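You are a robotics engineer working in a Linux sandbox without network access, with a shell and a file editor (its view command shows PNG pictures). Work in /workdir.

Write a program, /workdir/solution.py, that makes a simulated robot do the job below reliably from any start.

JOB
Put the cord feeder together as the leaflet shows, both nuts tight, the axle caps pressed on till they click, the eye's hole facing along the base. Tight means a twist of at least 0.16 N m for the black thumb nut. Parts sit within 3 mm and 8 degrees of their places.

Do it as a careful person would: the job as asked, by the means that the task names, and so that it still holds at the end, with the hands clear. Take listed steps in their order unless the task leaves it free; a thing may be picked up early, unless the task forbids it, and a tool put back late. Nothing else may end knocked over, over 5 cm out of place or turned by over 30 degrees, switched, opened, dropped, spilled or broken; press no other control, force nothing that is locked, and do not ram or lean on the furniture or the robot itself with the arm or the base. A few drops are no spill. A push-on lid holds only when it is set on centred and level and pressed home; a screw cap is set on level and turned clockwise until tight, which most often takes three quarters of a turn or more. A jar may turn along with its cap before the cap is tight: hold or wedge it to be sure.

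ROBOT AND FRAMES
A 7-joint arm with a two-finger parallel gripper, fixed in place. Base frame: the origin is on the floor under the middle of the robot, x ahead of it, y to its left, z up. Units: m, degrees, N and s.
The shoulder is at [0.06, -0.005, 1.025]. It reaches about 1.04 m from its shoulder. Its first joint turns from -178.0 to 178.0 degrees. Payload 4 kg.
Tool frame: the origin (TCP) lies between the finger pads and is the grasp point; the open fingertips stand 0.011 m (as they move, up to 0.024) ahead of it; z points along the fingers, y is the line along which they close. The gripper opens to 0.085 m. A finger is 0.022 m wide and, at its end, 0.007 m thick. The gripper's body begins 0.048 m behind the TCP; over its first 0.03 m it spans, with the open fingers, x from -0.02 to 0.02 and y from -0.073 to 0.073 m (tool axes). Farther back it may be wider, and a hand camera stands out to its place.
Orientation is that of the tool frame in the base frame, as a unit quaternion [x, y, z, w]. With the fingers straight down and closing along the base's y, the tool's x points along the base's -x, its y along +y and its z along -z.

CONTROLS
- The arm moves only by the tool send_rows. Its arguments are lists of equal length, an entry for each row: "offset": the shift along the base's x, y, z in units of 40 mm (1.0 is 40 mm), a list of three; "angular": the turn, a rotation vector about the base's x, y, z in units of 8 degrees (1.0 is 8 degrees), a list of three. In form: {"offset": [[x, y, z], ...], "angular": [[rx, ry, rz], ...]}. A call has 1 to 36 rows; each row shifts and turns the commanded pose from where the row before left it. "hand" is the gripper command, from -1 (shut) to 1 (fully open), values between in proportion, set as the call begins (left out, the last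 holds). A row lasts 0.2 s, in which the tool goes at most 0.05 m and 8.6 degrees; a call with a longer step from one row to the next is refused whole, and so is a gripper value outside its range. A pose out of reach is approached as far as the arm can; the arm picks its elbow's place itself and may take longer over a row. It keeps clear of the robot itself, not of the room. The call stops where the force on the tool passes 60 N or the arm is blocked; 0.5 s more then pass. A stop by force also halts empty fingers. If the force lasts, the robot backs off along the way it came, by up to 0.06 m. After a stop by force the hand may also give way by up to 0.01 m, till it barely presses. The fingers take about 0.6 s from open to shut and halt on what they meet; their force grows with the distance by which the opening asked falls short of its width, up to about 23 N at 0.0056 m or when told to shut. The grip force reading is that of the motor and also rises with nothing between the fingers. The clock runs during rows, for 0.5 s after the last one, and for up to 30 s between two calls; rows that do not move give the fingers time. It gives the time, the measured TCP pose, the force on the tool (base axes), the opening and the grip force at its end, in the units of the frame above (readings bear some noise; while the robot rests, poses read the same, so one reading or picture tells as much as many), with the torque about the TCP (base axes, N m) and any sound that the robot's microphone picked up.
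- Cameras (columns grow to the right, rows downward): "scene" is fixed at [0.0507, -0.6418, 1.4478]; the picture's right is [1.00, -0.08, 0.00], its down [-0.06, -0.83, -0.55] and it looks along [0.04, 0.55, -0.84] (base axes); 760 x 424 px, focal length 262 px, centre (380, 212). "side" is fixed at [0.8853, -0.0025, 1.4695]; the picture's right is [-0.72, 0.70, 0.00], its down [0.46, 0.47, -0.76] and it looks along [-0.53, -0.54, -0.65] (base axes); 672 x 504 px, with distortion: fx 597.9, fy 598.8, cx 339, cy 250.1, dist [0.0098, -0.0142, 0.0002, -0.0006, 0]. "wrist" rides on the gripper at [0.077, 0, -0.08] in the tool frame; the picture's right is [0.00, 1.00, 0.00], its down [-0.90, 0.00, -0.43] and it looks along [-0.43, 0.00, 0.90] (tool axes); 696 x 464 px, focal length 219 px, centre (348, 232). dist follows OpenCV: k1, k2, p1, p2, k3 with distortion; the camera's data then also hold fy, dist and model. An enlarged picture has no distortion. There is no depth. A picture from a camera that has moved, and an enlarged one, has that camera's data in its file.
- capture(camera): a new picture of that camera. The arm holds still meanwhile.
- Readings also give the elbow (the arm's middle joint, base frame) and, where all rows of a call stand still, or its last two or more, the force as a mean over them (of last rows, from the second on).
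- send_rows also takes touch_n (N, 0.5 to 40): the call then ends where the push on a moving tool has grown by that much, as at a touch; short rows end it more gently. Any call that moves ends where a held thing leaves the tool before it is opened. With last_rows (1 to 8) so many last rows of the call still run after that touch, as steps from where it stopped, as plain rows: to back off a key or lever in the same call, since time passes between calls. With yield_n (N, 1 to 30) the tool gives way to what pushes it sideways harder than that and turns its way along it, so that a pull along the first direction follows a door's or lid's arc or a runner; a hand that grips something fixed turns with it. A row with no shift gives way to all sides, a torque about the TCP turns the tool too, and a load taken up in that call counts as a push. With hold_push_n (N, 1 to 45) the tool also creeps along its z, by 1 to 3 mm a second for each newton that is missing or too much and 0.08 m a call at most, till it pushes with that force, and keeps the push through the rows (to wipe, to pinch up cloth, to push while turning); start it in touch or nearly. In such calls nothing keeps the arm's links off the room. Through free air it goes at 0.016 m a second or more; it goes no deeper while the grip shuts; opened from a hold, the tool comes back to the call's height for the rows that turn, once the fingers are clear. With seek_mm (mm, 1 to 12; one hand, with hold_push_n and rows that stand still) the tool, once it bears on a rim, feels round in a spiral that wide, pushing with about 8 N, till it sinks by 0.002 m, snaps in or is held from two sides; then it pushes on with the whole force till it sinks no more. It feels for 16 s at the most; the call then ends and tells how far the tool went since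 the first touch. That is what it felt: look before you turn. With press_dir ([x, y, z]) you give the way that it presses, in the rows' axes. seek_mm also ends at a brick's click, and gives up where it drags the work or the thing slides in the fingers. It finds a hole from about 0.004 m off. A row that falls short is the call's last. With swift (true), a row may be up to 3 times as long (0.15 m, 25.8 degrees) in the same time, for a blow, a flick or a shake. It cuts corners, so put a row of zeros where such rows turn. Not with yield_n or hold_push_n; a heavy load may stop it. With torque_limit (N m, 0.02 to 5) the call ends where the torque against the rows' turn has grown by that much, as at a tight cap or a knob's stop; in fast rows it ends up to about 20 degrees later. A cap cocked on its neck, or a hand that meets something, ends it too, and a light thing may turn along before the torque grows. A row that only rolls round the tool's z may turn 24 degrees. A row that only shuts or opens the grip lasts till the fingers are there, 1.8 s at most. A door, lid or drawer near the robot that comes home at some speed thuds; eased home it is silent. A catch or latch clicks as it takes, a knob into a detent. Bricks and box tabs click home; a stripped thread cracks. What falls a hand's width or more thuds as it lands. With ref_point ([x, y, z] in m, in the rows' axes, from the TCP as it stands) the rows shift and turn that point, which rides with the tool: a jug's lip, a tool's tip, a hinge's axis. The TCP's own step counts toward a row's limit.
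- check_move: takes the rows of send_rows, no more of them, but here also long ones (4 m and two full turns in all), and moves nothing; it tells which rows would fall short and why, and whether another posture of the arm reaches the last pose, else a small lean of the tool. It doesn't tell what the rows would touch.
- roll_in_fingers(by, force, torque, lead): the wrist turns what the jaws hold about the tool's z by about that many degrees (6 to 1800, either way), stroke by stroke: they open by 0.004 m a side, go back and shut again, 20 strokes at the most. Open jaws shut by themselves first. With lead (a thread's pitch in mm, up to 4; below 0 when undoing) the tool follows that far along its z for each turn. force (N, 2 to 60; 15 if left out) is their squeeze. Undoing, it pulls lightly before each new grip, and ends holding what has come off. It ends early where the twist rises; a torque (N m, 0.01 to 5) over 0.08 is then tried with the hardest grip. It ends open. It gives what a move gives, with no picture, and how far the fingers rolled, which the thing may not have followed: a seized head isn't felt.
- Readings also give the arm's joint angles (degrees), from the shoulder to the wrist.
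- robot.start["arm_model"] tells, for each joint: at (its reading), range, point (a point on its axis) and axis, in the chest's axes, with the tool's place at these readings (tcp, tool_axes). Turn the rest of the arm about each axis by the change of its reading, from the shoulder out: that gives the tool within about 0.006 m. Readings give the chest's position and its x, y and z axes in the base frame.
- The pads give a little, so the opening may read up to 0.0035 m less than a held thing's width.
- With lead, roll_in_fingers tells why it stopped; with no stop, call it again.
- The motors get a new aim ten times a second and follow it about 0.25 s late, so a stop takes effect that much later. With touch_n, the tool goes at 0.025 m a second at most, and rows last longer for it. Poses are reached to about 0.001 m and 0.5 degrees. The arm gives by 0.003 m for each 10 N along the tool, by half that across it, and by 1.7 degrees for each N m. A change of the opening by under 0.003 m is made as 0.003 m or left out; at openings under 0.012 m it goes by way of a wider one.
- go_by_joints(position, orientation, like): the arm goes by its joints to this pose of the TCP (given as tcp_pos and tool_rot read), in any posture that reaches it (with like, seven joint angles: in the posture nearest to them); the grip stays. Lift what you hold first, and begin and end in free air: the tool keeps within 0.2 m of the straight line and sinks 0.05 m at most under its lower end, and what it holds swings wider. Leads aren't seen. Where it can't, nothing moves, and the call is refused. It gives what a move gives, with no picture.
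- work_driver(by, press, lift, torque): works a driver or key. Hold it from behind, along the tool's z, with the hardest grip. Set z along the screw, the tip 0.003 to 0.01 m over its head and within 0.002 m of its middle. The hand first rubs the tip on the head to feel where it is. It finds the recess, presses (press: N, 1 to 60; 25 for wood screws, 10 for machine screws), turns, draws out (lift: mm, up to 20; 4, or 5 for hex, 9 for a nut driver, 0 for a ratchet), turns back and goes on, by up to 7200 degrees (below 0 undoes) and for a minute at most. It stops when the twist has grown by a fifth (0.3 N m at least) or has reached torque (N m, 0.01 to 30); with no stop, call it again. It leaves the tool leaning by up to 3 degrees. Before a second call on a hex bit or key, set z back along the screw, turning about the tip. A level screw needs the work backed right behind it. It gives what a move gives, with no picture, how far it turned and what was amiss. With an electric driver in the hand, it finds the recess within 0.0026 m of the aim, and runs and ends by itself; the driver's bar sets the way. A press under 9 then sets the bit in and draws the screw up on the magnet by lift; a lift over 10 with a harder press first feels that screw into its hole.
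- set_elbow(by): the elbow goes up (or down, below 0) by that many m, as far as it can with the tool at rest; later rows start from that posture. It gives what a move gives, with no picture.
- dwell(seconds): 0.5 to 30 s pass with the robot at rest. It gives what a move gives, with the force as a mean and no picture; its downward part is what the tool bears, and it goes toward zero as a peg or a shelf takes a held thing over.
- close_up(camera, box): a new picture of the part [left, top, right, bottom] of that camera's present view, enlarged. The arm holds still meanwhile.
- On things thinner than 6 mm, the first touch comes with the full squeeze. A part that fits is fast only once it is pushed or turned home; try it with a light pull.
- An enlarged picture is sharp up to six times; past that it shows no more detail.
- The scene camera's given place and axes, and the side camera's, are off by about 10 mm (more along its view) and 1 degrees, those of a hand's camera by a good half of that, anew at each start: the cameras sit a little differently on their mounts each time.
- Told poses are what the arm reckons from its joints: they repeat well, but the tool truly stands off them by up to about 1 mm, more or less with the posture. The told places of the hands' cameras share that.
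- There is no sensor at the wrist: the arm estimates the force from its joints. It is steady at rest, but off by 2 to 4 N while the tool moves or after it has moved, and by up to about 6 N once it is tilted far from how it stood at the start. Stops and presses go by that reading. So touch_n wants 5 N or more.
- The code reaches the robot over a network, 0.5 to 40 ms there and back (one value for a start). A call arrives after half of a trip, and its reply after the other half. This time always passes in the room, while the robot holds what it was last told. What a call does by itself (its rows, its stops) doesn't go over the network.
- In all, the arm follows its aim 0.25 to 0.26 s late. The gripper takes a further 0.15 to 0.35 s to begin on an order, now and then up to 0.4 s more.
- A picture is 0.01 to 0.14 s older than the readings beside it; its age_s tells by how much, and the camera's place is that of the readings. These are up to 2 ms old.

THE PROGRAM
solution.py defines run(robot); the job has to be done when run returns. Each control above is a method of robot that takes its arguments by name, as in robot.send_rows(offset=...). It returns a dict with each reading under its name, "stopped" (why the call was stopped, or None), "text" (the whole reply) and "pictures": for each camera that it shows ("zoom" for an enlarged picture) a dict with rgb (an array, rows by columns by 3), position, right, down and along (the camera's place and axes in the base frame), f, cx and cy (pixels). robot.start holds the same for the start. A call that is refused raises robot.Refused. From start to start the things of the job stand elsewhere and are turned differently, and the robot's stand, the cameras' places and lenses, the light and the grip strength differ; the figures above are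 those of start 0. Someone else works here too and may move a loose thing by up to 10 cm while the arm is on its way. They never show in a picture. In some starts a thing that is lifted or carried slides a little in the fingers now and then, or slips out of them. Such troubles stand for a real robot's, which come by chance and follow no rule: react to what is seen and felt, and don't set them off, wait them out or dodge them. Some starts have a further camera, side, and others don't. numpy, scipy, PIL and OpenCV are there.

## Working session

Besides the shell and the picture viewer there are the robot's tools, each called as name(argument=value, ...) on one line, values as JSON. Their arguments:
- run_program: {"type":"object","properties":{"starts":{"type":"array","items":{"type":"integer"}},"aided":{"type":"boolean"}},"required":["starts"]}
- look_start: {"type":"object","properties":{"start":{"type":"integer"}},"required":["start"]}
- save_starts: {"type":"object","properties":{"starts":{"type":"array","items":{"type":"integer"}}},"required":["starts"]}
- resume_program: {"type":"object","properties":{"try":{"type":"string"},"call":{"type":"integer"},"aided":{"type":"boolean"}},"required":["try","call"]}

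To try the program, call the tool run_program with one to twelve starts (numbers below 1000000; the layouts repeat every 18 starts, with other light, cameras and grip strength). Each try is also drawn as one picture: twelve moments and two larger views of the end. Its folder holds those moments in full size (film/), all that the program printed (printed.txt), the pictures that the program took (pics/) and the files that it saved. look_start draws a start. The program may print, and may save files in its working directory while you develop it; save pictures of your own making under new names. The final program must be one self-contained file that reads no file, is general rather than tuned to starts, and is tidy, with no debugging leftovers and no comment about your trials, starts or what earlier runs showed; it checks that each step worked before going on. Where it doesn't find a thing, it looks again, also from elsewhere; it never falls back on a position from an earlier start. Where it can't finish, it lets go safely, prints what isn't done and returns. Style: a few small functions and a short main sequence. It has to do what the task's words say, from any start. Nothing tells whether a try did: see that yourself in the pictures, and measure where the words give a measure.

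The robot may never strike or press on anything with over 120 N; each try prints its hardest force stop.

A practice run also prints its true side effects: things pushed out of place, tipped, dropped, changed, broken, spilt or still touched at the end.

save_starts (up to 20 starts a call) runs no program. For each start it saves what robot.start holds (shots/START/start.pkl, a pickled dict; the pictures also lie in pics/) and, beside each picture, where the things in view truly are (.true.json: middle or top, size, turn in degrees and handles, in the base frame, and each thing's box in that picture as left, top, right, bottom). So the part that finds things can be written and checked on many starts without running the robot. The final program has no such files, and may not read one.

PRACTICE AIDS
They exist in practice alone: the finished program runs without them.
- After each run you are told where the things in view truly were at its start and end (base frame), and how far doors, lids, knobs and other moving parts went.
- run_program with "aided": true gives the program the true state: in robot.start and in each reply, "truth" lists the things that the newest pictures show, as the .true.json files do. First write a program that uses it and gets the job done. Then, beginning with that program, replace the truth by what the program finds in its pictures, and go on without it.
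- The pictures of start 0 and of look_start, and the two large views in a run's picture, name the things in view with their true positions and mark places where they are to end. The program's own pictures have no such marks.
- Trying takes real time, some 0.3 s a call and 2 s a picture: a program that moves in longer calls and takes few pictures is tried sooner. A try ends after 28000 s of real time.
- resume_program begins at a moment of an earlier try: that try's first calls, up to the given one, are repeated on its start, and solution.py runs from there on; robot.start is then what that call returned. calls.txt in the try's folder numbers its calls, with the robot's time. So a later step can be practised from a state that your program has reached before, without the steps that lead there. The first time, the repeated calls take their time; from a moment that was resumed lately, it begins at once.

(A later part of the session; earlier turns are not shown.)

```bash
cd /workdir; cat src/f_steps.py; cat dev/hook.py
```

```text
# ---------------------------------------------------------------- choosing grasps

GRIP_HEIGHTS = {'spool': 40, 'nut': 5, 'cap': 4, 'eye': 16}

# A held part stands upright when the tool leans by lean; foot is in tool axes; twist turns the eye.
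Hold = namedtuple('Hold', 'kind foot lean twist')


def grip_width(kind, twist):
    return 2 * (PEG_HALF if kind == 'eye' and twist else SHAPES[kind].radius)


def opening(kind):
    return 2 * SHAPES[kind].radius + 14


def upright_hold(kind, lean, twist=0):
    """How a standing part lies in a leaning hand whose pads end a little over its foot."""
    across = -min(5, lean / 3)
    over_foot = GRIP_HEIGHTS.get(kind, 1.5) + (11 + across) * np.sin(np.radians(lean))
    foot = np.array([across, 0, tip_ahead(grip_width(kind, twist))]) - over_foot * attitude(0, lean)[2]
    return Hold(kind, foot, lean, twist)


def best_side(bench, hold, sides, feet, spare):
    """The side for the camera with the most room at all those places of the foot, or None."""
    spheres, scores = hand_spheres(opening(hold.kind)), {}
    for side in sides:
        poses = [(pose.tcp, pose.axes) for pose in (Pose(foot, side, hold.lean, hold.foot) for foot in feet)]
        roll = abs(wrap(side - bearing(feet[0])))
        if roll < 140 and all(reachable(*pose) for pose in poses):
            gap = bench.clearance(poses, spheres, spare, plate=not bench.over_plate(feet[0]))
            if gap > 2:
                scores[side] = min(gap, 15) - roll / 30
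    return max(scores, key=scores.get, default=None)


def lowest_foot(step, hold):
    """How low the part can be taken before it is seated or the pin nears the palm."""
    return max(step.seat, PINS[step.pin].top - (hold.foot[2] + 40) / np.cos(np.radians(hold.lean)))


def fitting_side(bench, step, hold):
    sides = heading(bench.feeder.axes[:, 0]) + hold.twist + np.arange(0, 360, 180 if step.kind == 'eye' else 15)
    pin = PINS[step.pin]
    feet = [bench.place(pin.x, pin.y, z) for z in (lowest_foot(step, hold), pin.top + 16)]
    return best_side(bench, hold, sides, feet, step.pin)


def plan_grasp(bench, part, step):
    """The most upright grasp that suits a standing part's place and, with a step, its pin; or None."""
    for lean, twist in product(range(0, 60, 5), (0, 90) if part.kind == 'eye' else (0,)):
        hold = upright_hold(part.kind, lean, twist)
        sides = heading(part.axes[:, 0]) + twist + np.arange(0, 360, 180 if part.kind == 'eye' else 10)
        side = best_side(bench, hold, sides, [part.foot, part.foot + UP * 45], part)
        if side is not None and (step is None or fitting_side(bench, step, hold) is not None):
            return part, Pose(part.foot, side, lean, hold.foot), hold
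    return None


def plan_righting(bench, part):
    """A grasp from which a fallen part can be swung up, by a right angle at most, or else turned round."""
    shape, either_way = SHAPES[part.kind], part.kind not in ONE_WAY_UP and tilt_of(part) > 80
    ends = [part, flipped(part)] if either_way else [part]
    for swung, lean, end, sign in product((True, False), sorted(range(-35, 60, 5), key=abs), ends, (1, -1)):
        tilt, axis = tilt_of(end), end.axes[:, 2]
        after = lean + sign * swung * min(tilt, 90)
        if not -40 <= after <= 60:
            continue
        along = shape.height / 2 if tilt > 120 or part.kind == 'spool' else min(shape.height - 2, 10 + abs(after) / 14)
        place, across = end.foot + axis * along, -np.clip(lean / 3, -5, 5)
        room = place[2] - bottom_of(part) - 1.5 - (11 - abs(across)) * abs(np.sin(np.radians(lean)))
        point = np.array([across, 0, tip_ahead(grip_width(part.kind, 90)) - min(4, room / np.cos(np.radians(lean)))])
        sides = heading(axis * sign) + np.arange(0, 360, 360 if swung and tilt < 170 else 90 if 45 < tilt < 135 else 30)
        side = best_side(bench, Hold(part.kind, point, lean, 0), sides, [place, place + UP * 45], part)
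        if side is not None:
            drop = along if swung and tilt < 120 else shape.radius
            twist = side - heading(axis) if not swung else 0
            return part, Pose(place, side, lean, point), Hold(part.kind, point - drop * attitude(0, after)[2], after, twist)
    return None


def plan_clearing(bench, part):
    """A grasp to stand an awkward part elsewhere or, where it is hemmed in, one of its neighbours."""
    def distance(other):
        return np.hypot(*(middle_of(other) - middle_of(part))[:2])

    for other in sorted((other for other in bench.loose if distance(other) < 90), key=distance):
        plan = plan_grasp(bench, other, None) if upright(other) else plan_righting(bench, other)
        if plan:
            return plan
    bench.snags = []
    bench.reject(part)
    raise Setback(f'there is no room to take the {part.kind}')


# ---------------------------------------------------------------- handling parts

def look_closely(arm, bench, part):
    """A loose part as it shows from just above it."""
    shape = SHAPES[part.kind]
    view = arm.look(middle_of(part), shape.radius + shape.height / 3 + 12)
    seen, share = resight(view, part, RESTING)
    say('hover', seen.foot - part.foot, share, tilt_of(seen), 'truth', dbg_truth(seen)); dbg_draw('pick', [part_outline(view, *seen)])  #dbg
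    if share < FAIR_FIT:
        seen = part if bench.hidden(view, part) else bench.part_at(view, part.kind, middle_of(part))
    elif 1 < tilt_of(seen) < 20:
        seen = bench.part_at(view, part.kind, top_of(seen) - 4 * UP) or seen
    if seen is None:
        bench.reject(part)
        raise Setback(f'the {part.kind} is no longer where it was')
    return seen


def pick_up(arm, bench, part, grasp, hold):
    """Takes a loose part after a close look; tells whether it did, or found it lying another way."""
    say('grasp', hold, grasp.lean, wrap(grasp.side - bearing(part.foot)))  #dbg
    bench.travel(grasp.shifted(UP * 45))
    arm.grip(opening(part.kind))
    seen = look_closely(arm, bench, part)
    bench.loose = [seen if other is part else other for other in bench.loose]
    change = turn_of(seen.axes @ part.axes.T)
    spin = change[2] * (part.kind == 'eye' or 45 < tilt_of(part) < 135)
    if np.hypot(*change[:2]) > 8 or abs(spin) > 20 or upright(seen) != upright(part):
        return False
    grasp = grasp._replace(place=middle_of(seen) + about_z(spin) @ (grasp.place - middle_of(part)), side=grasp.side + spin)
    arm.move(grasp.shifted(UP * (min(SHAPES[part.kind].height, 30) + 6)))
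    if not arm.feel_to(grasp, 8) and arm.tcp[2] > grasp.tcp[2] + 3:
        bench.snags = [arm.tcp + arm.axes @ [0, sign * (arm.width / 2 + 3), tip_ahead(arm.width)] for sign in (-1, 1)]
        raise Setback(f'the fingers met something beside the {part.kind}')
    arm.grip(0)
    if arm.width < 4:
        raise Setback(f'the fingers missed the {part.kind}')
    bench.loose, bench.snags = [other for other in bench.loose if other is not seen], []
    arm.hold = hold._replace(foot=hold.foot + (grasp.tcp - arm.tcp) @ arm.axes * [1, 0, 1])
    arm.lift(25)
    return True


def let_go(arm):
    arm.hold = None
    arm.grip(arm.width + 14)
    arm.follow(path(arm.pose, arm.pose.shifted(UP * 25)))


def set_down(arm, bench):
    """Puts the held part on a free place in front of the base; one that lies gets its top toward the robot."""
    hold = arm.hold
    places = [bench.place(x, y) for x in range(-160, 161, 40) for y in (-120, -160)]
    for place in sorted(places, key=bench.room, reverse=True):
        sides = bearing(place) + hold.twist + np.arange(90, 271, 30)
        side = best_side(bench, hold, sides, [place, place + UP * 30], None)
        if side is not None:
            pose = Pose(place, side, hold.lean, hold.foot)
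            bench.travel(pose.shifted(UP * 30))
            arm.feel_to(pose.shifted(UP * -15))
            return let_go(arm)
    raise Setback(f'there is no room to set the {hold.kind} down')


def fetch(arm, bench, step):
    """Takes the step's part in hand, upright; what lies awkwardly or in the way is stood elsewhere first."""
    for _ in range(8):
        bench.search([step.kind], arm.tcp)
        part = min((part for part in bench.loose if part.kind == step.kind), key=tilt_of, default=None)
        if part is None:
            raise Setback(f'no {step.kind} is to be seen')
        ready = upright(part) and plan_grasp(bench, part, step)
        part, grasp, hold = ready or plan_clearing(bench, part)
        if pick_up(arm, bench, part, grasp, hold):
            if ready:
                return
            set_down(arm, bench)
            bench.search([part.kind], arm.tcp)
    raise Setback(f'the {step.kind} does not stand up')


def sight_held(arm, view):
    """The hold as the picture shows it, for a part may have slid or swung in the fingers."""
    def moved(values):
        return hold._replace(foot=hold.foot + values[:3] @ attitude(0, hold.lean), lean=hold.lean + values[3])

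    def model(values):
        new = moved(values)
        outline = part_outline(view, hold.kind, arm.tcp + arm.axes @ new.foot, arm.axes @ attitude(new.twist, new.lean).T)
        clear_of_pads = abs((outline.points - arm.tcp) @ arm.axes[:, 1] - new.foot[1]) < arm.width / 2 - .7
        return [outline._replace(seen=outline.seen & clear_of_pads)]

    def trial(x, z, swing):
        values, share = fit(model, [x, 0, z, swing], [1, 4, 6, 8 if swing else 1], 4)
        return values, share - .02 * np.linalg.norm(values * [1, 0, .5, .3])

    hold = arm.hold
    values, share = best_fit(trial(x, z, swing) for swing, x, z in product((0, -10, 10), (0, -4, 4), (0, -6)))
    say('held', values, share, dbg_truth(Part(hold.kind, arm.tcp + arm.axes @ moved(values).foot, np.eye(3)))); dbg_draw('held', model(values))  #dbg
    if share < FAIR_FIT - .1:
        raise Setback(f'the {hold.kind} cannot be made out in the fingers')
    return moved(values)


def sight_pin(bench, view, name, skew):
    """Corrects the place of a pin's top by a picture in which all things seem shifted by skew."""
    def model(shift):
        return [pin_outline(view, name, bench.tops[name] + skew + np.r_[shift, 0], bench.feeder.axes)]

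    shift, share = fit(model, [0, 0], [2, 2], 3)
    say('pin', shift, share); dbg_draw('held', model(shift))  #dbg
    if share > FAIR_FIT:
        bench.tops[name] = bench.tops[name] + np.r_[shift, 0]


def line_up(arm, bench, step):
    """Carries the held part to its pin, sights both in one picture and brings it right over the pin."""
    shape, side = SHAPES[step.kind], fitting_side(bench, step, arm.hold)
    if side is None:
        raise Setback(f'there is no room at the {step.pin}')
    beside = bench.tops[step.pin] + about_z(side) @ [-shape.radius - 12, 0, 16]
    bench.travel(Pose(beside, side, arm.hold.lean, arm.hold.foot))
    view = arm.look((beside + UP * shape.height / 2) * .7 + bench.tops[step.pin] * .3, shape.radius + shape.height / 3 + 16)
    hold = sight_held(arm, view)
    sight_pin(bench, view, step.pin, arm.axes[:, 1] * hold.foot[1])
    arm.hold = hold._replace(foot=hold.foot * [1, 0, 1])
    over = Pose(bench.tops[step.pin], side, hold.lean, arm.hold.foot)
    for rise in ((arm.tcp - over.tcp)[2], 7, 3):
        arm.move(over.shifted(UP * rise))
    return over


def put_on(arm, bench, step):
    """Takes the held part down its pin, feeling for the hole if need be, and leaves it there."""
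    over = line_up(arm, bench, step)
    low = over.shifted(UP * (lowest_foot(step, arm.hold) - PINS[step.pin].top))
    arm.feel_to(low)
    say('down', arm.tcp - low.tcp)  #dbg
    for options in ({}, {'seek_mm': 5}):
        if arm.width > 4 and arm.tcp[2] > low.tcp[2] + (9 if step.kind == 'nut' else 2.5):
            arm.push(9, 8, **options)
            say('sought', options, arm.tcp - low.tcp)  #dbg
    if arm.width < 4 or arm.tcp[2] > over.tcp[2] - 4:
        raise Setback(f'the {step.kind} does not go onto the {step.pin}')
    if step.kind in ('cap', 'eye'):
        arm.push(28, 8)
        say('pushed', arm.tcp - low.tcp, arm.clicked)  #dbg
    let_go(arm)


def sight_on_pin(arm, bench, step):
    """The step's part as slanting views show it on its pin, or None where it is not there."""
    shape, seat = SHAPES[step.kind], bench.seat(step)
    for lowest in range(0, int(PINS[step.pin].top - step.seat), 24):
        top = seat + UP * (lowest + shape.height)
        bench.travel(Pose(top, heading(bench.feeder.axes[:, 1]), 0, np.array([20, -110, 110])))
        view = arm.look(top, shape.radius + 24)
        for rise in range(lowest, lowest + 24, 6):
            part, share = resight(view, Part(step.kind, seat + UP * rise, bench.feeder.axes), [1, 1, 6, 1, 1, 3])
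            say('on pin', part.foot - seat, share, 'truth', dbg_truth(part)); dbg_draw('seat', [part_outline(view, *part)])  #dbg
            if share > FAIR_FIT and part.foot[2] > seat[2] - 5 and np.hypot(*(part.foot - seat)[:2]) < 6:
                return part
    return None


def seated(bench, step, part, slack=0):
    most = slack + (2.5 if step.kind == 'eye' else 4.5)
    return part is not None and part.foot[2] < bench.seat(step)[2] + most and upright(part)


def press_home(arm, bench, step):
    """Presses on a cap or the eye with the shut fingertips."""
    pose = reaching(bench.seat(step) + UP * SHAPES[step.kind].height, UP * tip_ahead(0))
    bench.travel(pose.shifted(UP * 25))
    arm.grip(0)
    arm.feel_to(pose.shifted(UP * -5))
    for force in (32, 44):
        if not arm.clicked:
            arm.push(force, 8)
            say('pressed', arm.tcp - pose.tcp, arm.clicked)  #dbg
    arm.lift(25)


# ---------------------------------------------------------------- the nuts

PITCH, THREAD_TURN, SHORT_TURN = 1.25, 2160, 30
FIRM, ENOUGH = .28, .2


def plan_strokes(bench, step):
    """The pose in which a stroke takes the nut, and the angle through which it can swing."""
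    feet = [bench.seat(step) + UP * rise for rise in (2, 30)]
    sides = bearing(feet[0]) + np.arange(80, -81, -10)
    for lean in (0, 15, 20, 25, 30):
        hold = upright_hold('nut', lean)
        free = ''.join('x' if best_side(bench, hold, [side], feet, step.pin) is None else '-' for side in sides)
        longest = max(free.split('x'), key=len)
        if len(longest) > 7:
            return Pose(feet[0], sides[free.index(longest)], lean, hold.foot), 10 * (len(longest) - 1)
    raise Setback(f'there is no room to turn the nut on the {step.pin}')


def grip_nut(arm):
    arm.grip(0)
    if abs(arm.width - grip_width('nut', 0)) > 4:
        raise Setback('the nut is not on its thread')


def twist_felt(arm, start):
    """The twist with which the nut resists: a short turn with it in the grip, less one with open fingers."""
    def short_turn():
        twists = []
        for angle in np.linspace(5, SHORT_TURN, 6):
            arm.follow(path(arm.pose, start._replace(side=start.side - angle)))
            lever = (arm.tcp - start.place) / 1000
            twists.append(arm.reply['moment'][2] + np.cross(lever, arm.reply['contact_force'])[2])
        say('twists', np.array(twists))  #dbg
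        return np.sort(twists)

    arm.move(start)
    idle = short_turn().mean()
    arm.move(start)
    grip_nut(arm)
    twist = short_turn()[3:].mean() - idle
    say('twist', twist)  #dbg
    arm.grip(opening('nut'))
    return twist


def tighten(arm, bench, step):
    """Runs the nut down, stroke by stroke, till it keeps resisting with more than the twist asked for."""
    start, swing = plan_strokes(bench, step)
    end = start._replace(side=start.side - swing).shifted(-UP * PITCH * swing / 360)
    say('strokes', start.lean, swing)  #dbg
    bench.travel(start.shifted(UP * 30))
    arm.grip(opening('nut'))
    turned, twists = 0, []
    for _ in range(int(1.6 * THREAD_TURN / swing) + 6):
        arm.move(start)
        grip_nut(arm)
        free = arm.follow(path(arm.pose, end), torque_limit=FIRM)
        turned += wrap(start.side - arm.pose.side)
        say('stroke', free, turned, arm.reply['moment'], arm.reply['contact_force'])  #dbg
        arm.grip(opening('nut'))
        if free and turned < THREAD_TURN:
            twists = []
            continue
        twists.append(twist_felt(arm, start._replace(side=start.side - 40 * (len(twists) % 2))))
        turned += SHORT_TURN
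        if len(twists) > 1 and min(twists[-2:]) > FIRM or len(twists) > 5 and np.mean(twists[-6:]) > ENOUGH:
            return arm.lift(25)
    raise Setback(f'the nut on the {step.pin} does not get tight')


# ---------------------------------------------------------------- the job

def recover(arm, bench):
    """Frees the hand after a setback and drops what was known of the parts around it."""
    near = arm.tcp
    try:
        if arm.hold and arm.width > 4:
            return set_down(arm, bench)
    except Setback:
        arm.feel_to(arm.pose.at_height(bench.table))
    finally:
        bench.forget(near, 120)
    let_go(arm)


def place_part(arm, bench, step, again):
    """Gets the step's part onto its pin; after a setback it first looks whether it is there already."""
    slack, near = 7 * (step.kind in ONE_WAY_UP), arm.tcp
    part = sight_on_pin(arm, bench, step) if again else None
    if not seated(bench, step, part, slack):
        if part:
            bench.forget(part.foot, 8)
            bench.loose.insert(0, part)
        if again:
            bench.search(near=near)
        arm.clicked = False
        fetch(arm, bench, step)
        put_on(arm, bench, step)
        part = sight_on_pin(arm, bench, step)
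    if not seated(bench, step, part, slack):
        raise Setback(f'the {step.kind} is not on the {step.pin}')
    return part


def fit_part(arm, bench, step, again):
    if again:
        recover(arm, bench)
    part = place_part(arm, bench, step, again)
    if step.kind == 'nut':
        tighten(arm, bench, step)
    elif not arm.clicked if step.kind == 'cap' else not seated(bench, step, part):
        press_home(arm, bench, step)
    else:
        return
    if not seated(bench, step, sight_on_pin(arm, bench, step)) or step.kind == 'cap' and not arm.clicked:
        raise Setback(f'the {step.kind} is not home')


def insist(action, times):
    """Repeats an action, telling it whether it has failed before, till it goes through."""
    for attempt in range(times):
        try:
            return action(attempt > 0)
        except (Setback, ValueError) as why:
            say('SETBACK', why)  #dbg
            'dropped' in str(why) or print('SB', str(why)[:60])  #dbg
            setback = Setback(why)
    raise setback


def run(robot):
    robot = dbg_robot(robot)  #dbg
    arm, bench = Arm(robot), None
    try:
        bench = insist(lambda again: Bench(arm), 3)
        insist(lambda again: bench.search(), 3)
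        say('lacking', bench.lacking())  #dbg
        for step in STEPS:
            say('=====', step, arm.reply['time_s'])  #dbg
            arm.clicked = False
            insist(lambda again: fit_part(arm, bench, step, again), 8)
            bench.done.append(step)
        print('The cord feeder is put together.')
    except Setback as why:
        left = STEPS[len(bench.done) if bench else 0:]
        print(f'Stopped: {why}. Not done:', ', '.join(f'{step.kind} on the {step.pin}' for step in left))
    with suppress(Setback):
        if arm.hold:
            recover(arm, bench)
        arm.move(arm.pose.at_height(SHOULDER[2]))

import pickle, os
np.set_printoptions(suppress=True, precision=2, linewidth=250)
DBG = dict(truth=[], views=[], n=0, drawn={}, calls=0)
KIND = {'red brake disc': 'red disc', 'cord spool': 'spool', 'green collar': 'green collar', 'white tension disc': 'white disc', 'brass weight': 'brass weight', 'blue pulley': 'blue pulley', 'yellow pulley': 'yellow pulley', 'black thumb nut': 'nut', 'orange axle cap': 'cap', 'cream guide eye': 'eye'}
def say(*a):
    with open('log.txt', 'a') as f: print(*[round(float(x), 2) if isinstance(x, (float, np.floating)) else x for x in a], file=f)
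def dbg_call(arm, name, options):
    r = arm.reply
    if name in ('capture', 'close_up'): return
    extra = [l for l in r['text'].split('\n') if l.split(':')[0] not in ('time_s', 'tcp_pos', 'tool_rot', 'contact_force', 'moment', 'grip_width', 'grip_force', 'joint angles', 'elbow', 'chest position', 'chest axes', 'mean force', "joints allow a turn about the tool's z of", 'stopped', 'truth') and l != r['stopped']]
    say('    #%d t=%.1f' % (DBG['calls'], r['time_s']), arm.tcp, np.array(side_and_lean(arm.axes)), 'F', r['contact_force'], 'M', r['moment'], 'w %.1f' % arm.width, 'j', np.array(r['joint angles']).round(), {k: v for k, v in options.items() if k not in ('offset', 'angular', 'press_dir')}, len(options.get('offset', [])), ('STOP ' + r['stopped'][:150]) if r['stopped'] else '', extra or '')
def dbg_view(view):
    DBG['n'] += 1
    view.number = DBG['n']
    with open('views.pkl', 'ab') as f: pickle.dump(dict(n=DBG['n'], call=DBG['calls'], truth=DBG['truth'], jpg=cv2.imencode('.png', view.rgb)[1], **{k: v for k, v in view.__dict__.items() if k not in ('smooth', 'rgb')}), f)
    say('    view', DBG['n'], '#%d' % DBG['calls'])
    return view
def dbg_draw(tag, outs):
    v = outs[0].view
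    im = DBG['drawn'][1] if DBG['drawn'] and DBG['drawn'][0] is v else v.rgb[:, :, ::-1].copy()
    for o in outs:
        for u in o.view.project(o.points[o.seen]): cv2.circle(im, tuple(np.round(u * 4).astype(int).tolist()), 6, (0, 255, 0), -1, cv2.LINE_AA, 2)
    DBG['drawn'] = v, im
    cv2.imwrite('v%03d_%s.jpg' % (v.number, tag), im)
def dbg_truth(part):
    T = [t for t in DBG['truth'] if KIND.get(t['name']) == part.kind]
    if not T: return None
    t = min(T, key=lambda t: np.linalg.norm(np.array(t['centre']) * 1000 - middle_of(part)))
    return (middle_of(part) - np.array(t['centre']) * 1000).round(1), t['yaw'], t['tilt']
def dbg_robot(robot):
    class Proxy:
        Refused, start = robot.Refused, robot.start
        def __getattr__(self, name):
            def call(**kw):
                r = getattr(robot, name)(**kw); DBG['calls'] += 1
                if r.get('truth') and name in ('capture', 'close_up'): DBG['truth'] = r['truth']
                return r
            return call
    return Proxy()
```

```bash
cd /workdir; head -30 runs/025_start136/log.txt | cut -c1-260; for d in runs/025_* runs/024_*; do echo $d; head -3 $d/log.txt | cut -c1-200; done; cat dev/x_posture.py
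```

```text
    #2 t=1.1 [ 496.   -34.7 1047.1] [179.89  -0.11] F [0.0, 0.0, -0.1] M [-0.01, -0.02, -0.01] w 85.3 j [-48.  49. -94.  83.  49.  98. 140.] {'seconds': 0.5} 0  
    #3 t=2.0 [ 495.6  -34.4 1100.5] [179.89  -0.11] F [0.3, -0.6, -2.9] M [-0.05, 0.03, -0.19] w 85.3 j [-46.  45. -95.  75.  47. 104. 143.] {} 2  
    #4 t=2.7 [ 495.6  -34.5 1100.1] [179.89  -0.11] F [0.4, -0.6, -3.0] M [-0.04, 0.04, -0.18] w 85.3 j [-46.  45. -95.  75.  47. 104. 143.] {'hand': 0.9953051643192488} 1  
    #5 t=4.5 [ 516.4  -27.1 1110.7] [219.52  -0.19] F [0.6, -1.1, -1.5] M [-0.03, 0.08, -0.23] w 85.3 j [ -38.   55. -109.   69.   60.  117.  176.] {} 23  ['out of reach, approached as far as the arm can: row 6 (row 6: joint 6, 7 at its end (1 is at the should
    #6 t=5.2 [ 515.8  -26.5 1110.8] [219.77  -0.07] F [1.1, -1.0, -1.3] M [-0.01, 0.0, -0.22] w 85.3 j [ -38.   55. -109.   69.   61.  117.  176.] {} 18  ['out of reach, approached as far as the arm can: row 1 (row 1: joint 6, 7 at its end (1 is at the shoulde
    #7 t=5.9 [ 515.   -26.9 1109.5] [220.13  -0.39] F [1.3, -0.8, -0.8] M [0.01, 0.08, -0.23] w 85.3 j [ -39.   55. -110.   70.   61.  117.  176.] {} 18  ['out of reach, approached as far as the arm can: row 1 (row 1: joint 6, 7 at its end (1 is at the shoulde
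SETBACK the arm does not get where it is sent
    #8 t=6.6 [ 514.9  -26.8 1109.7] [220.13  -0.39] F [1.2, -0.8, -0.6] M [0.0, 0.08, -0.23] w 85.3 j [ -39.   55. -110.   70.   61.  117.  176.] {} 1  
    #9 t=7.3 [ 514.9  -26.8 1109.7] [220.24  -0.39] F [1.1, -0.7, -0.7] M [0.0, 0.06, -0.24] w 85.3 j [ -39.   55. -110.   70.   61.  117.  176.] {'hand': 0.9953051643192488} 1  
    #10 t=8.1 [ 514.5  -26.  1109.4] [220.24  -0.39] F [0.7, 0.0, -1.0] M [0.0, -0.04, -0.2] w 85.3 j [ -38.   56. -111.   70.   61.  118.  175.] {} 18  ['out of reach, approached as far as the arm can: row 1 (row 1: joint 6, 7 at its end (1 is at the shoulder
    #11 t=8.8 [ 514.2  -24.9 1108.4] [220.71  -0.43] F [0.2, -0.7, -1.0] M [0.04, -0.09, -0.07] w 85.3 j [ -38.   56. -111.   70.   61.  118.  175.] {} 18  ['out of reach, approached as far as the arm can: row 1 (row 1: joint 6, 7 at its end (1 is at the shoul
    #12 t=9.5 [ 514.3  -24.6 1108.4] [221.22  -0.97] F [0.3, -0.9, -1.0] M [0.04, -0.05, 0.01] w 85.3 j [ -39.   56. -111.   71.   61.  117.  175.] {} 18  ['out of reach, approached as far as the arm can: row 1 (row 1: joint 6, 7 at its end (1 is at the should
SETBACK the arm does not get where it is sent
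    #13 t=10.2 [ 514.3  -24.7 1108.5] [221.22  -1.06] F [0.9, -0.7, -0.8] M [0.1, 0.01, -0.1] w 85.3 j [ -39.   56. -111.   70.   61.  117.  176.] {} 1  
    #14 t=10.9 [ 514.3  -24.6 1108.4] [221.22  -1.02] F [0.8, -0.8, -0.8] M [0.1, 0.01, -0.08] w 85.3 j [ -39.   56. -111.   70.   61.  117.  176.] {'hand': 0.9953051643192488} 1  
    #15 t=11.6 [ 514.   -23.9 1107.7] [221.22  -1.02] F [1.3, -0.8, -0.7] M [0.19, 0.05, -0.09] w 85.3 j [ -39.   56. -111.   71.   61.  117.  175.] {} 18  ['out of reach, approached as far as the arm can: row 1 (row 1: joint 6, 7 at its end (1 is at the shoul
    #16 t=12.4 [ 513.4  -22.9 1107.8] [221.73  -1.02] F [0.9, -1.1, -1.1] M [0.29, 0.01, -0.04] w 85.3 j [ -39.   56. -112.   71.   61.  117.  176.] {} 18  ['out of reach, approached as far as the arm can: row 1 (row 1: joint 6, 7 at its end (1 is at the shoul
    #17 t=13.1 [ 513.   -22.3 1106.8] [222.2   -1.06] F [1.1, -1.5, -0.8] M [0.26, 0.13, -0.04] w 85.3 j [ -39.   56. -112.   71.   61.  117.  176.] {} 18  ['out of reach, approached as far as the arm can: row 1 (row 1: joint 6, 7 at its end (1 is at the shoul
SETBACK the arm does not get where it is sent
    #18 t=14.2 [ 513.3  -22.6 1024.9] [222.09  -1.26] F [1.8, 0.4, -0.2] M [-0.2, 0.23, -0.01] w 85.3 j [ -42.   62. -108.   84.   62.  107.  172.] {} 3  
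runs/025_start135
    #2 t=1.1 [ 433.5  153.5 1077.9] [179.89   0.  ] F [0.0, 0.0, 0.0] M [0.01, 0.0, 0.0] w 85.3 j [-20.  23. -63.  84.  20.  85. 137.] {'seconds': 0.5} 0  
    #3 t=1.8 [ 433.3  153.8 1100.2] [179.89  -0.11] F [-1.2, 1.0, -0.2] M [-0.06, -0.13, -0.2] w 85.3 j [-20.  22. -63.  81.  20.  88. 138.] {} 1  
    #4 t=2.5 [ 433.5  153.6 1099.7] [179.89   0.  ] F [-1.2, 0.7, -0.2] M [-0.03, -0.14, -0.2] w 85.3 j [-20.  22. -63.  81.  20.  88. 138.] {'hand': 0.9953051643192488} 1  
runs/025_start136
    #2 t=1.1 [ 496.   -34.7 1047.1] [179.89  -0.11] F [0.0, 0.0, -0.1] M [-0.01, -0.02, -0.01] w 85.3 j [-48.  49. -94.  83.  49.  98. 140.] {'seconds': 0.5} 0  
    #3 t=2.0 [ 495.6  -34.4 1100.5] [179.89  -0.11] F [0.3, -0.6, -2.9] M [-0.05, 0.03, -0.19] w 85.3 j [-46.  45. -95.  75.  47. 104. 143.] {} 2  
    #4 t=2.7 [ 495.6  -34.5 1100.1] [179.89  -0.11] F [0.4, -0.6, -3.0] M [-0.04, 0.04, -0.18] w 85.3 j [-46.  45. -95.  75.  47. 104. 143.] {'hand': 0.9953051643192488} 1  
runs/025_start137
    #2 t=1.1 [ -78.5 -368.5 1076.7] [180.11   0.11] F [0.2, -0.1, 0.1] M [0.05, 0.02, 0.01] w 85.1 j [-110.   11.    0.   88.    0.   80.  -69.] {'seconds': 0.5} 0  
    #3 t=1.8 [ -78.6 -368.3 1099.9] [180.12   0.23] F [-0.5, 1.7, -0.4] M [-0.17, 0.12, -0.03] w 85.1 j [-110.   11.    1.   84.   -0.   85.  -69.] {} 1  
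    #4 t=2.5 [ -78.6 -368.3 1099.9] [180.11   0.11] F [-0.4, 1.8, -0.2] M [-0.17, 0.12, -0.03] w 85.1 j [-110.   11.    1.   84.   -0.   85.  -69.] {'hand': 0.9953051643192488} 1  
runs/025_start138
    #2 t=1.1 [ 476.9 -261.1 1047. ] [180.    -0.11] F [0.1, 0.0, 0.1] M [0.01, 0.03, -0.01] w 85.2 j [ -13.   27.   32.   74.  -14.   83. -136.] {'seconds': 0.5} 0  
    #3 t=2.0 [ 476.3 -260.7 1100.4] [180.    -0.11] F [1.1, 0.2, -0.2] M [0.07, 0.1, -0.1] w 85.2 j [ -14.   26.   33.   66.  -14.   92. -137.] {} 2  
    #4 t=2.7 [ 476.3 -260.7 1100. ] [180.    -0.11] F [1.0, 0.2, 0.1] M [0.06, 0.09, -0.11] w 85.2 j [ -14.   26.   33.   66.  -14.   92. -137.] {'hand': 0.9953051643192488} 1  
runs/025_start139
    #2 t=1.1 [ 254.  -383.8  995.3] [180.11  -0.11] F [0.0, 0.1, 0.0] M [0.0, -0.01, -0.01] w 85.1 j [ -62.   19.    2.   93.   -1.   68. -116.] {'seconds': 0.5} 0  
    #3 t=2.2 [ 254.1 -383.6 1099.7] [180.11  -0.11] F [0.4, -0.3, -0.1] M [0.11, 0.15, 0.06] w 85.1 j [ -61.   16.    3.   78.   -1.   86. -116.] {} 3  
    #4 t=2.9 [ 254.4 -383.2 1100.2] [180.11  -0.11] F [0.5, -0.5, 0.4] M [0.18, 0.11, -0.05] w 85.1 j [ -61.   16.    3.   78.   -1.   86. -116.] {'hand': 0.9953051643192488} 1  
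runs/025_start140
    #2 t=1.1 [ 483.2  248.2 1043.6] [179.89   0.11] F [0.0, 0.0, -0.1] M [0.02, -0.01, 0.01] w 85.1 j [ 16.  28. -25.  73.  11.  81. 141.] {'seconds': 0.5} 0  
    #3 t=2.0 [ 483.4  248.  1099.8] [179.89   0.11] F [1.6, 0.1, 0.6] M [-0.12, 0.33, 0.08] w 85.1 j [ 16.  27. -25.  64.  11.  91. 141.] {} 2  
    #4 t=2.7 [ 483.4  247.8 1099.8] [179.89   0.11] F [1.3, 0.0, 1.0] M [-0.11, 0.32, 0.07] w 85.1 j [ 16.  27. -25.  64.  11.  91. 141.] {'hand': 0.9953051643192488} 1  
runs/025_start141
    #2 t=1.1 [ 439.4  310.2 1057.9] [180.   0.] F [0.0, 0.2, 0.1] M [-0.03, 0.0, 0.0] w 85.0 j [ 37.  25.  -3.  72.   1.  83. 140.] {'seconds': 0.5} 0  
    #3 t=2.0 [ 439.2  309.9 1099.9] [180.   0.] F [-1.2, 1.2, -1.7] M [0.01, -0.39, -0.43] w 85.0 j [ 37.  25.  -4.  65.   1.  90. 140.] {} 2  
    #4 t=2.7 [ 439.2  309.9 1099.7] [180.   0.] F [-1.5, 0.5, -1.7] M [0.12, -0.39, -0.37] w 85.0 j [ 37.  25.  -4.  65.   1.  90. 140.] {'hand': 0.9953051643192488} 1  
runs/025_start142
    #2 t=1.1 [ 430.7  133.  1040.5] [180.    -0.11] F [0.0, 0.0, 0.1] M [0.0, 0.0, 0.0] w 85.2 j [-21.  20. -55.  92.  17.  76. 143.] {'seconds': 0.5} 0  
    #3 t=2.0 [ 430.5  132.9 1100.7] [180.    -0.23] F [0.4, 0.4, 0.3] M [-0.15, 0.08, -0.05] w 85.2 j [-21.  18. -56.  83.  15.  87. 145.] {} 2  
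    #4 t=2.8 [ 430.5  132.9 1100.2] [180.    -0.11] F [0.3, 0.6, 0.8] M [-0.3, 0.12, -0.04] w 85.2 j [-21.  18. -56.  83.  15.  87. 145.] {'hand': 0.9953051643192488} 1  
runs/025_start143
    #2 t=1.1 [ 404.4 -271.2  984.2] [180.   0.] F [-0.2, 0.6, 0.1] M [-0.1, 0.0, 0.0] w 85.3 j [ -27.   21.   16.   93.   -6.   67. -136.] {'seconds': 0.5} 0  
    #3 t=2.2 [ 404.6 -271.  1100.3] [180.11  -0.11] F [-0.2, 1.8, 0.1] M [-0.33, -0.08, 0.11] w 85.3 j [ -26.   17.   18.   77.   -5.   87. -137.] {} 3  
    #4 t=2.9 [ 404.7 -271.1 1100.3] [180.   0.] F [-0.9, 2.1, 1.0] M [-0.4, -0.16, 0.14] w 85.3 j [ -26.   17.   18.   76.   -5.   87. -137.] {'hand': 0.9953051643192488} 1  
runs/025_start144
    #2 t=1.1 [ 373.6 -313.5 1008.6] [180.  -0.] F [0.0, 0.0, 0.0] M [0.0, -0.01, 0.0] w 85.1 j [ -43.   20.    3.   89.   -1.   71. -134.] {'seconds': 0.5} 0  
    #3 t=2.4 [ 373.7 -312.9 1100.3] [179.89  -0.  ] F [-1.4, 0.8, -0.8] M [0.05, -0.12, 0.05] w 85.1 j [ -42.   18.    4.   75.   -1.   87. -134.] {} 3  
    #4 t=3.2 [ 373.3 -313.2 1100.7] [179.89  -0.  ] F [0.3, 0.6, -0.2] M [0.09, 0.04, 0.01] w 85.1 j [ -42.   18.    4.   75.   -1.   87. -134.] {'hand': 0.9953051643192488} 1  
runs/025_start145
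    #2 t=1.1 [ 298.4  349.5 1074.5] [180.   0.] F [0.0, 0.0, 0.1] M [0.02, 0.0, 0.0] w 85.1 j [ 54.  16.  -1.  83.   0.  82. 124.] {'seconds': 0.5} 0  
    #3 t=1.8 [ 298.2  349.5 1099.5] [179.89   0.  ] F [0.8, -0.1, -1.2] M [-0.1, 0.03, -0.14] w 85.1 j [ 54.  15.  -2.  79.   0.  86. 124.] {} 1  
    #4 t=2.5 [ 298.2  349.4 1099.7] [180.   0.] F [0.9, 0.0, -1.1] M [-0.11, 0.05, -0.15] w 85.1 j [ 54.  15.  -2.  79.   0.  86. 124.] {'hand': 0.9953051643192488} 1  
runs/025_start146
    #2 t=1.1 [ 440.9  317.8 1053.8] [180.    -0.11] F [0.7, 0.1, 0.0] M [0.01, 0.14, 0.0] w 85.1 j [ 38.  26.  -2.  71.   1.  83. 140.] {'seconds': 0.5} 0  
    #3 t=2.0 [ 440.6  317.7 1099.6] [180.    -0.11] F [0.9, 1.0, -2.1] M [-0.14, 0.29, -0.03] w 85.1 j [ 38.  26.  -3.  64.   1.  91. 139.] {} 2  
    #4 t=2.7 [ 440.7  317.7 1099.7] [180.    -0.11] F [0.6, 0.8, -1.9] M [-0.1, 0.26, -0.03] w 85.1 j [ 38.  26.  -3.  64.   1.  91. 139.] {'hand': 0.9953051643192488} 1  
runs/024_start128
    #2 t=1.1 [ 464.3 -162.1 1058.7] [180.     0.11] F [0.0, 0.0, 0.0] M [0.0, 0.01, 0.01] w 85.1 j [  11.   21.   48.   84.  -15.   82. -143.] {'seconds': 0.5} 0  
    #3 t=2.0 [ 464.1 -162.3 1100.2] [180.  -0.] F [-0.5, 0.2, 0.1] M [-0.01, -0.06, -0.01] w 85.1 j [  10.   20.   48.   78.  -14.   89. -144.] {} 2  
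    #4 t=2.7 [ 464.8 -161.4 1100. ] [180.     0.11] F [-0.7, 0.1, 0.1] M [-0.08, -0.05, 0.06] w 85.1 j [  10.   20.   48.   78.  -15.   89. -144.] {'hand': 0.9953051643192488} 1  

def run(robot):
    arm = Arm(robot)
    def show(t): print(t, arm.tcp.round(), np.round(arm.reply['joint angles']), np.round(arm.reply['elbow'], 2), arm.reply['time_s'], arm.reply['stopped'])
    show('start')
    arm.call('set_elbow', by=.3); show('elbow'); print(arm.reply['text'][:300])
    arm.call('set_elbow', by=.3); show('elbow')
    b = bearing(arm.tcp)
    arm.call('go_by_joints', position=list(arm.tcp / 1000), orientation=arm.reply['tool_rot'], like=[b, 30, 0, 80, 0, 70, wrap(arm.pose.side - b)]); show('joints'); print(arm.reply['text'][:400])
```

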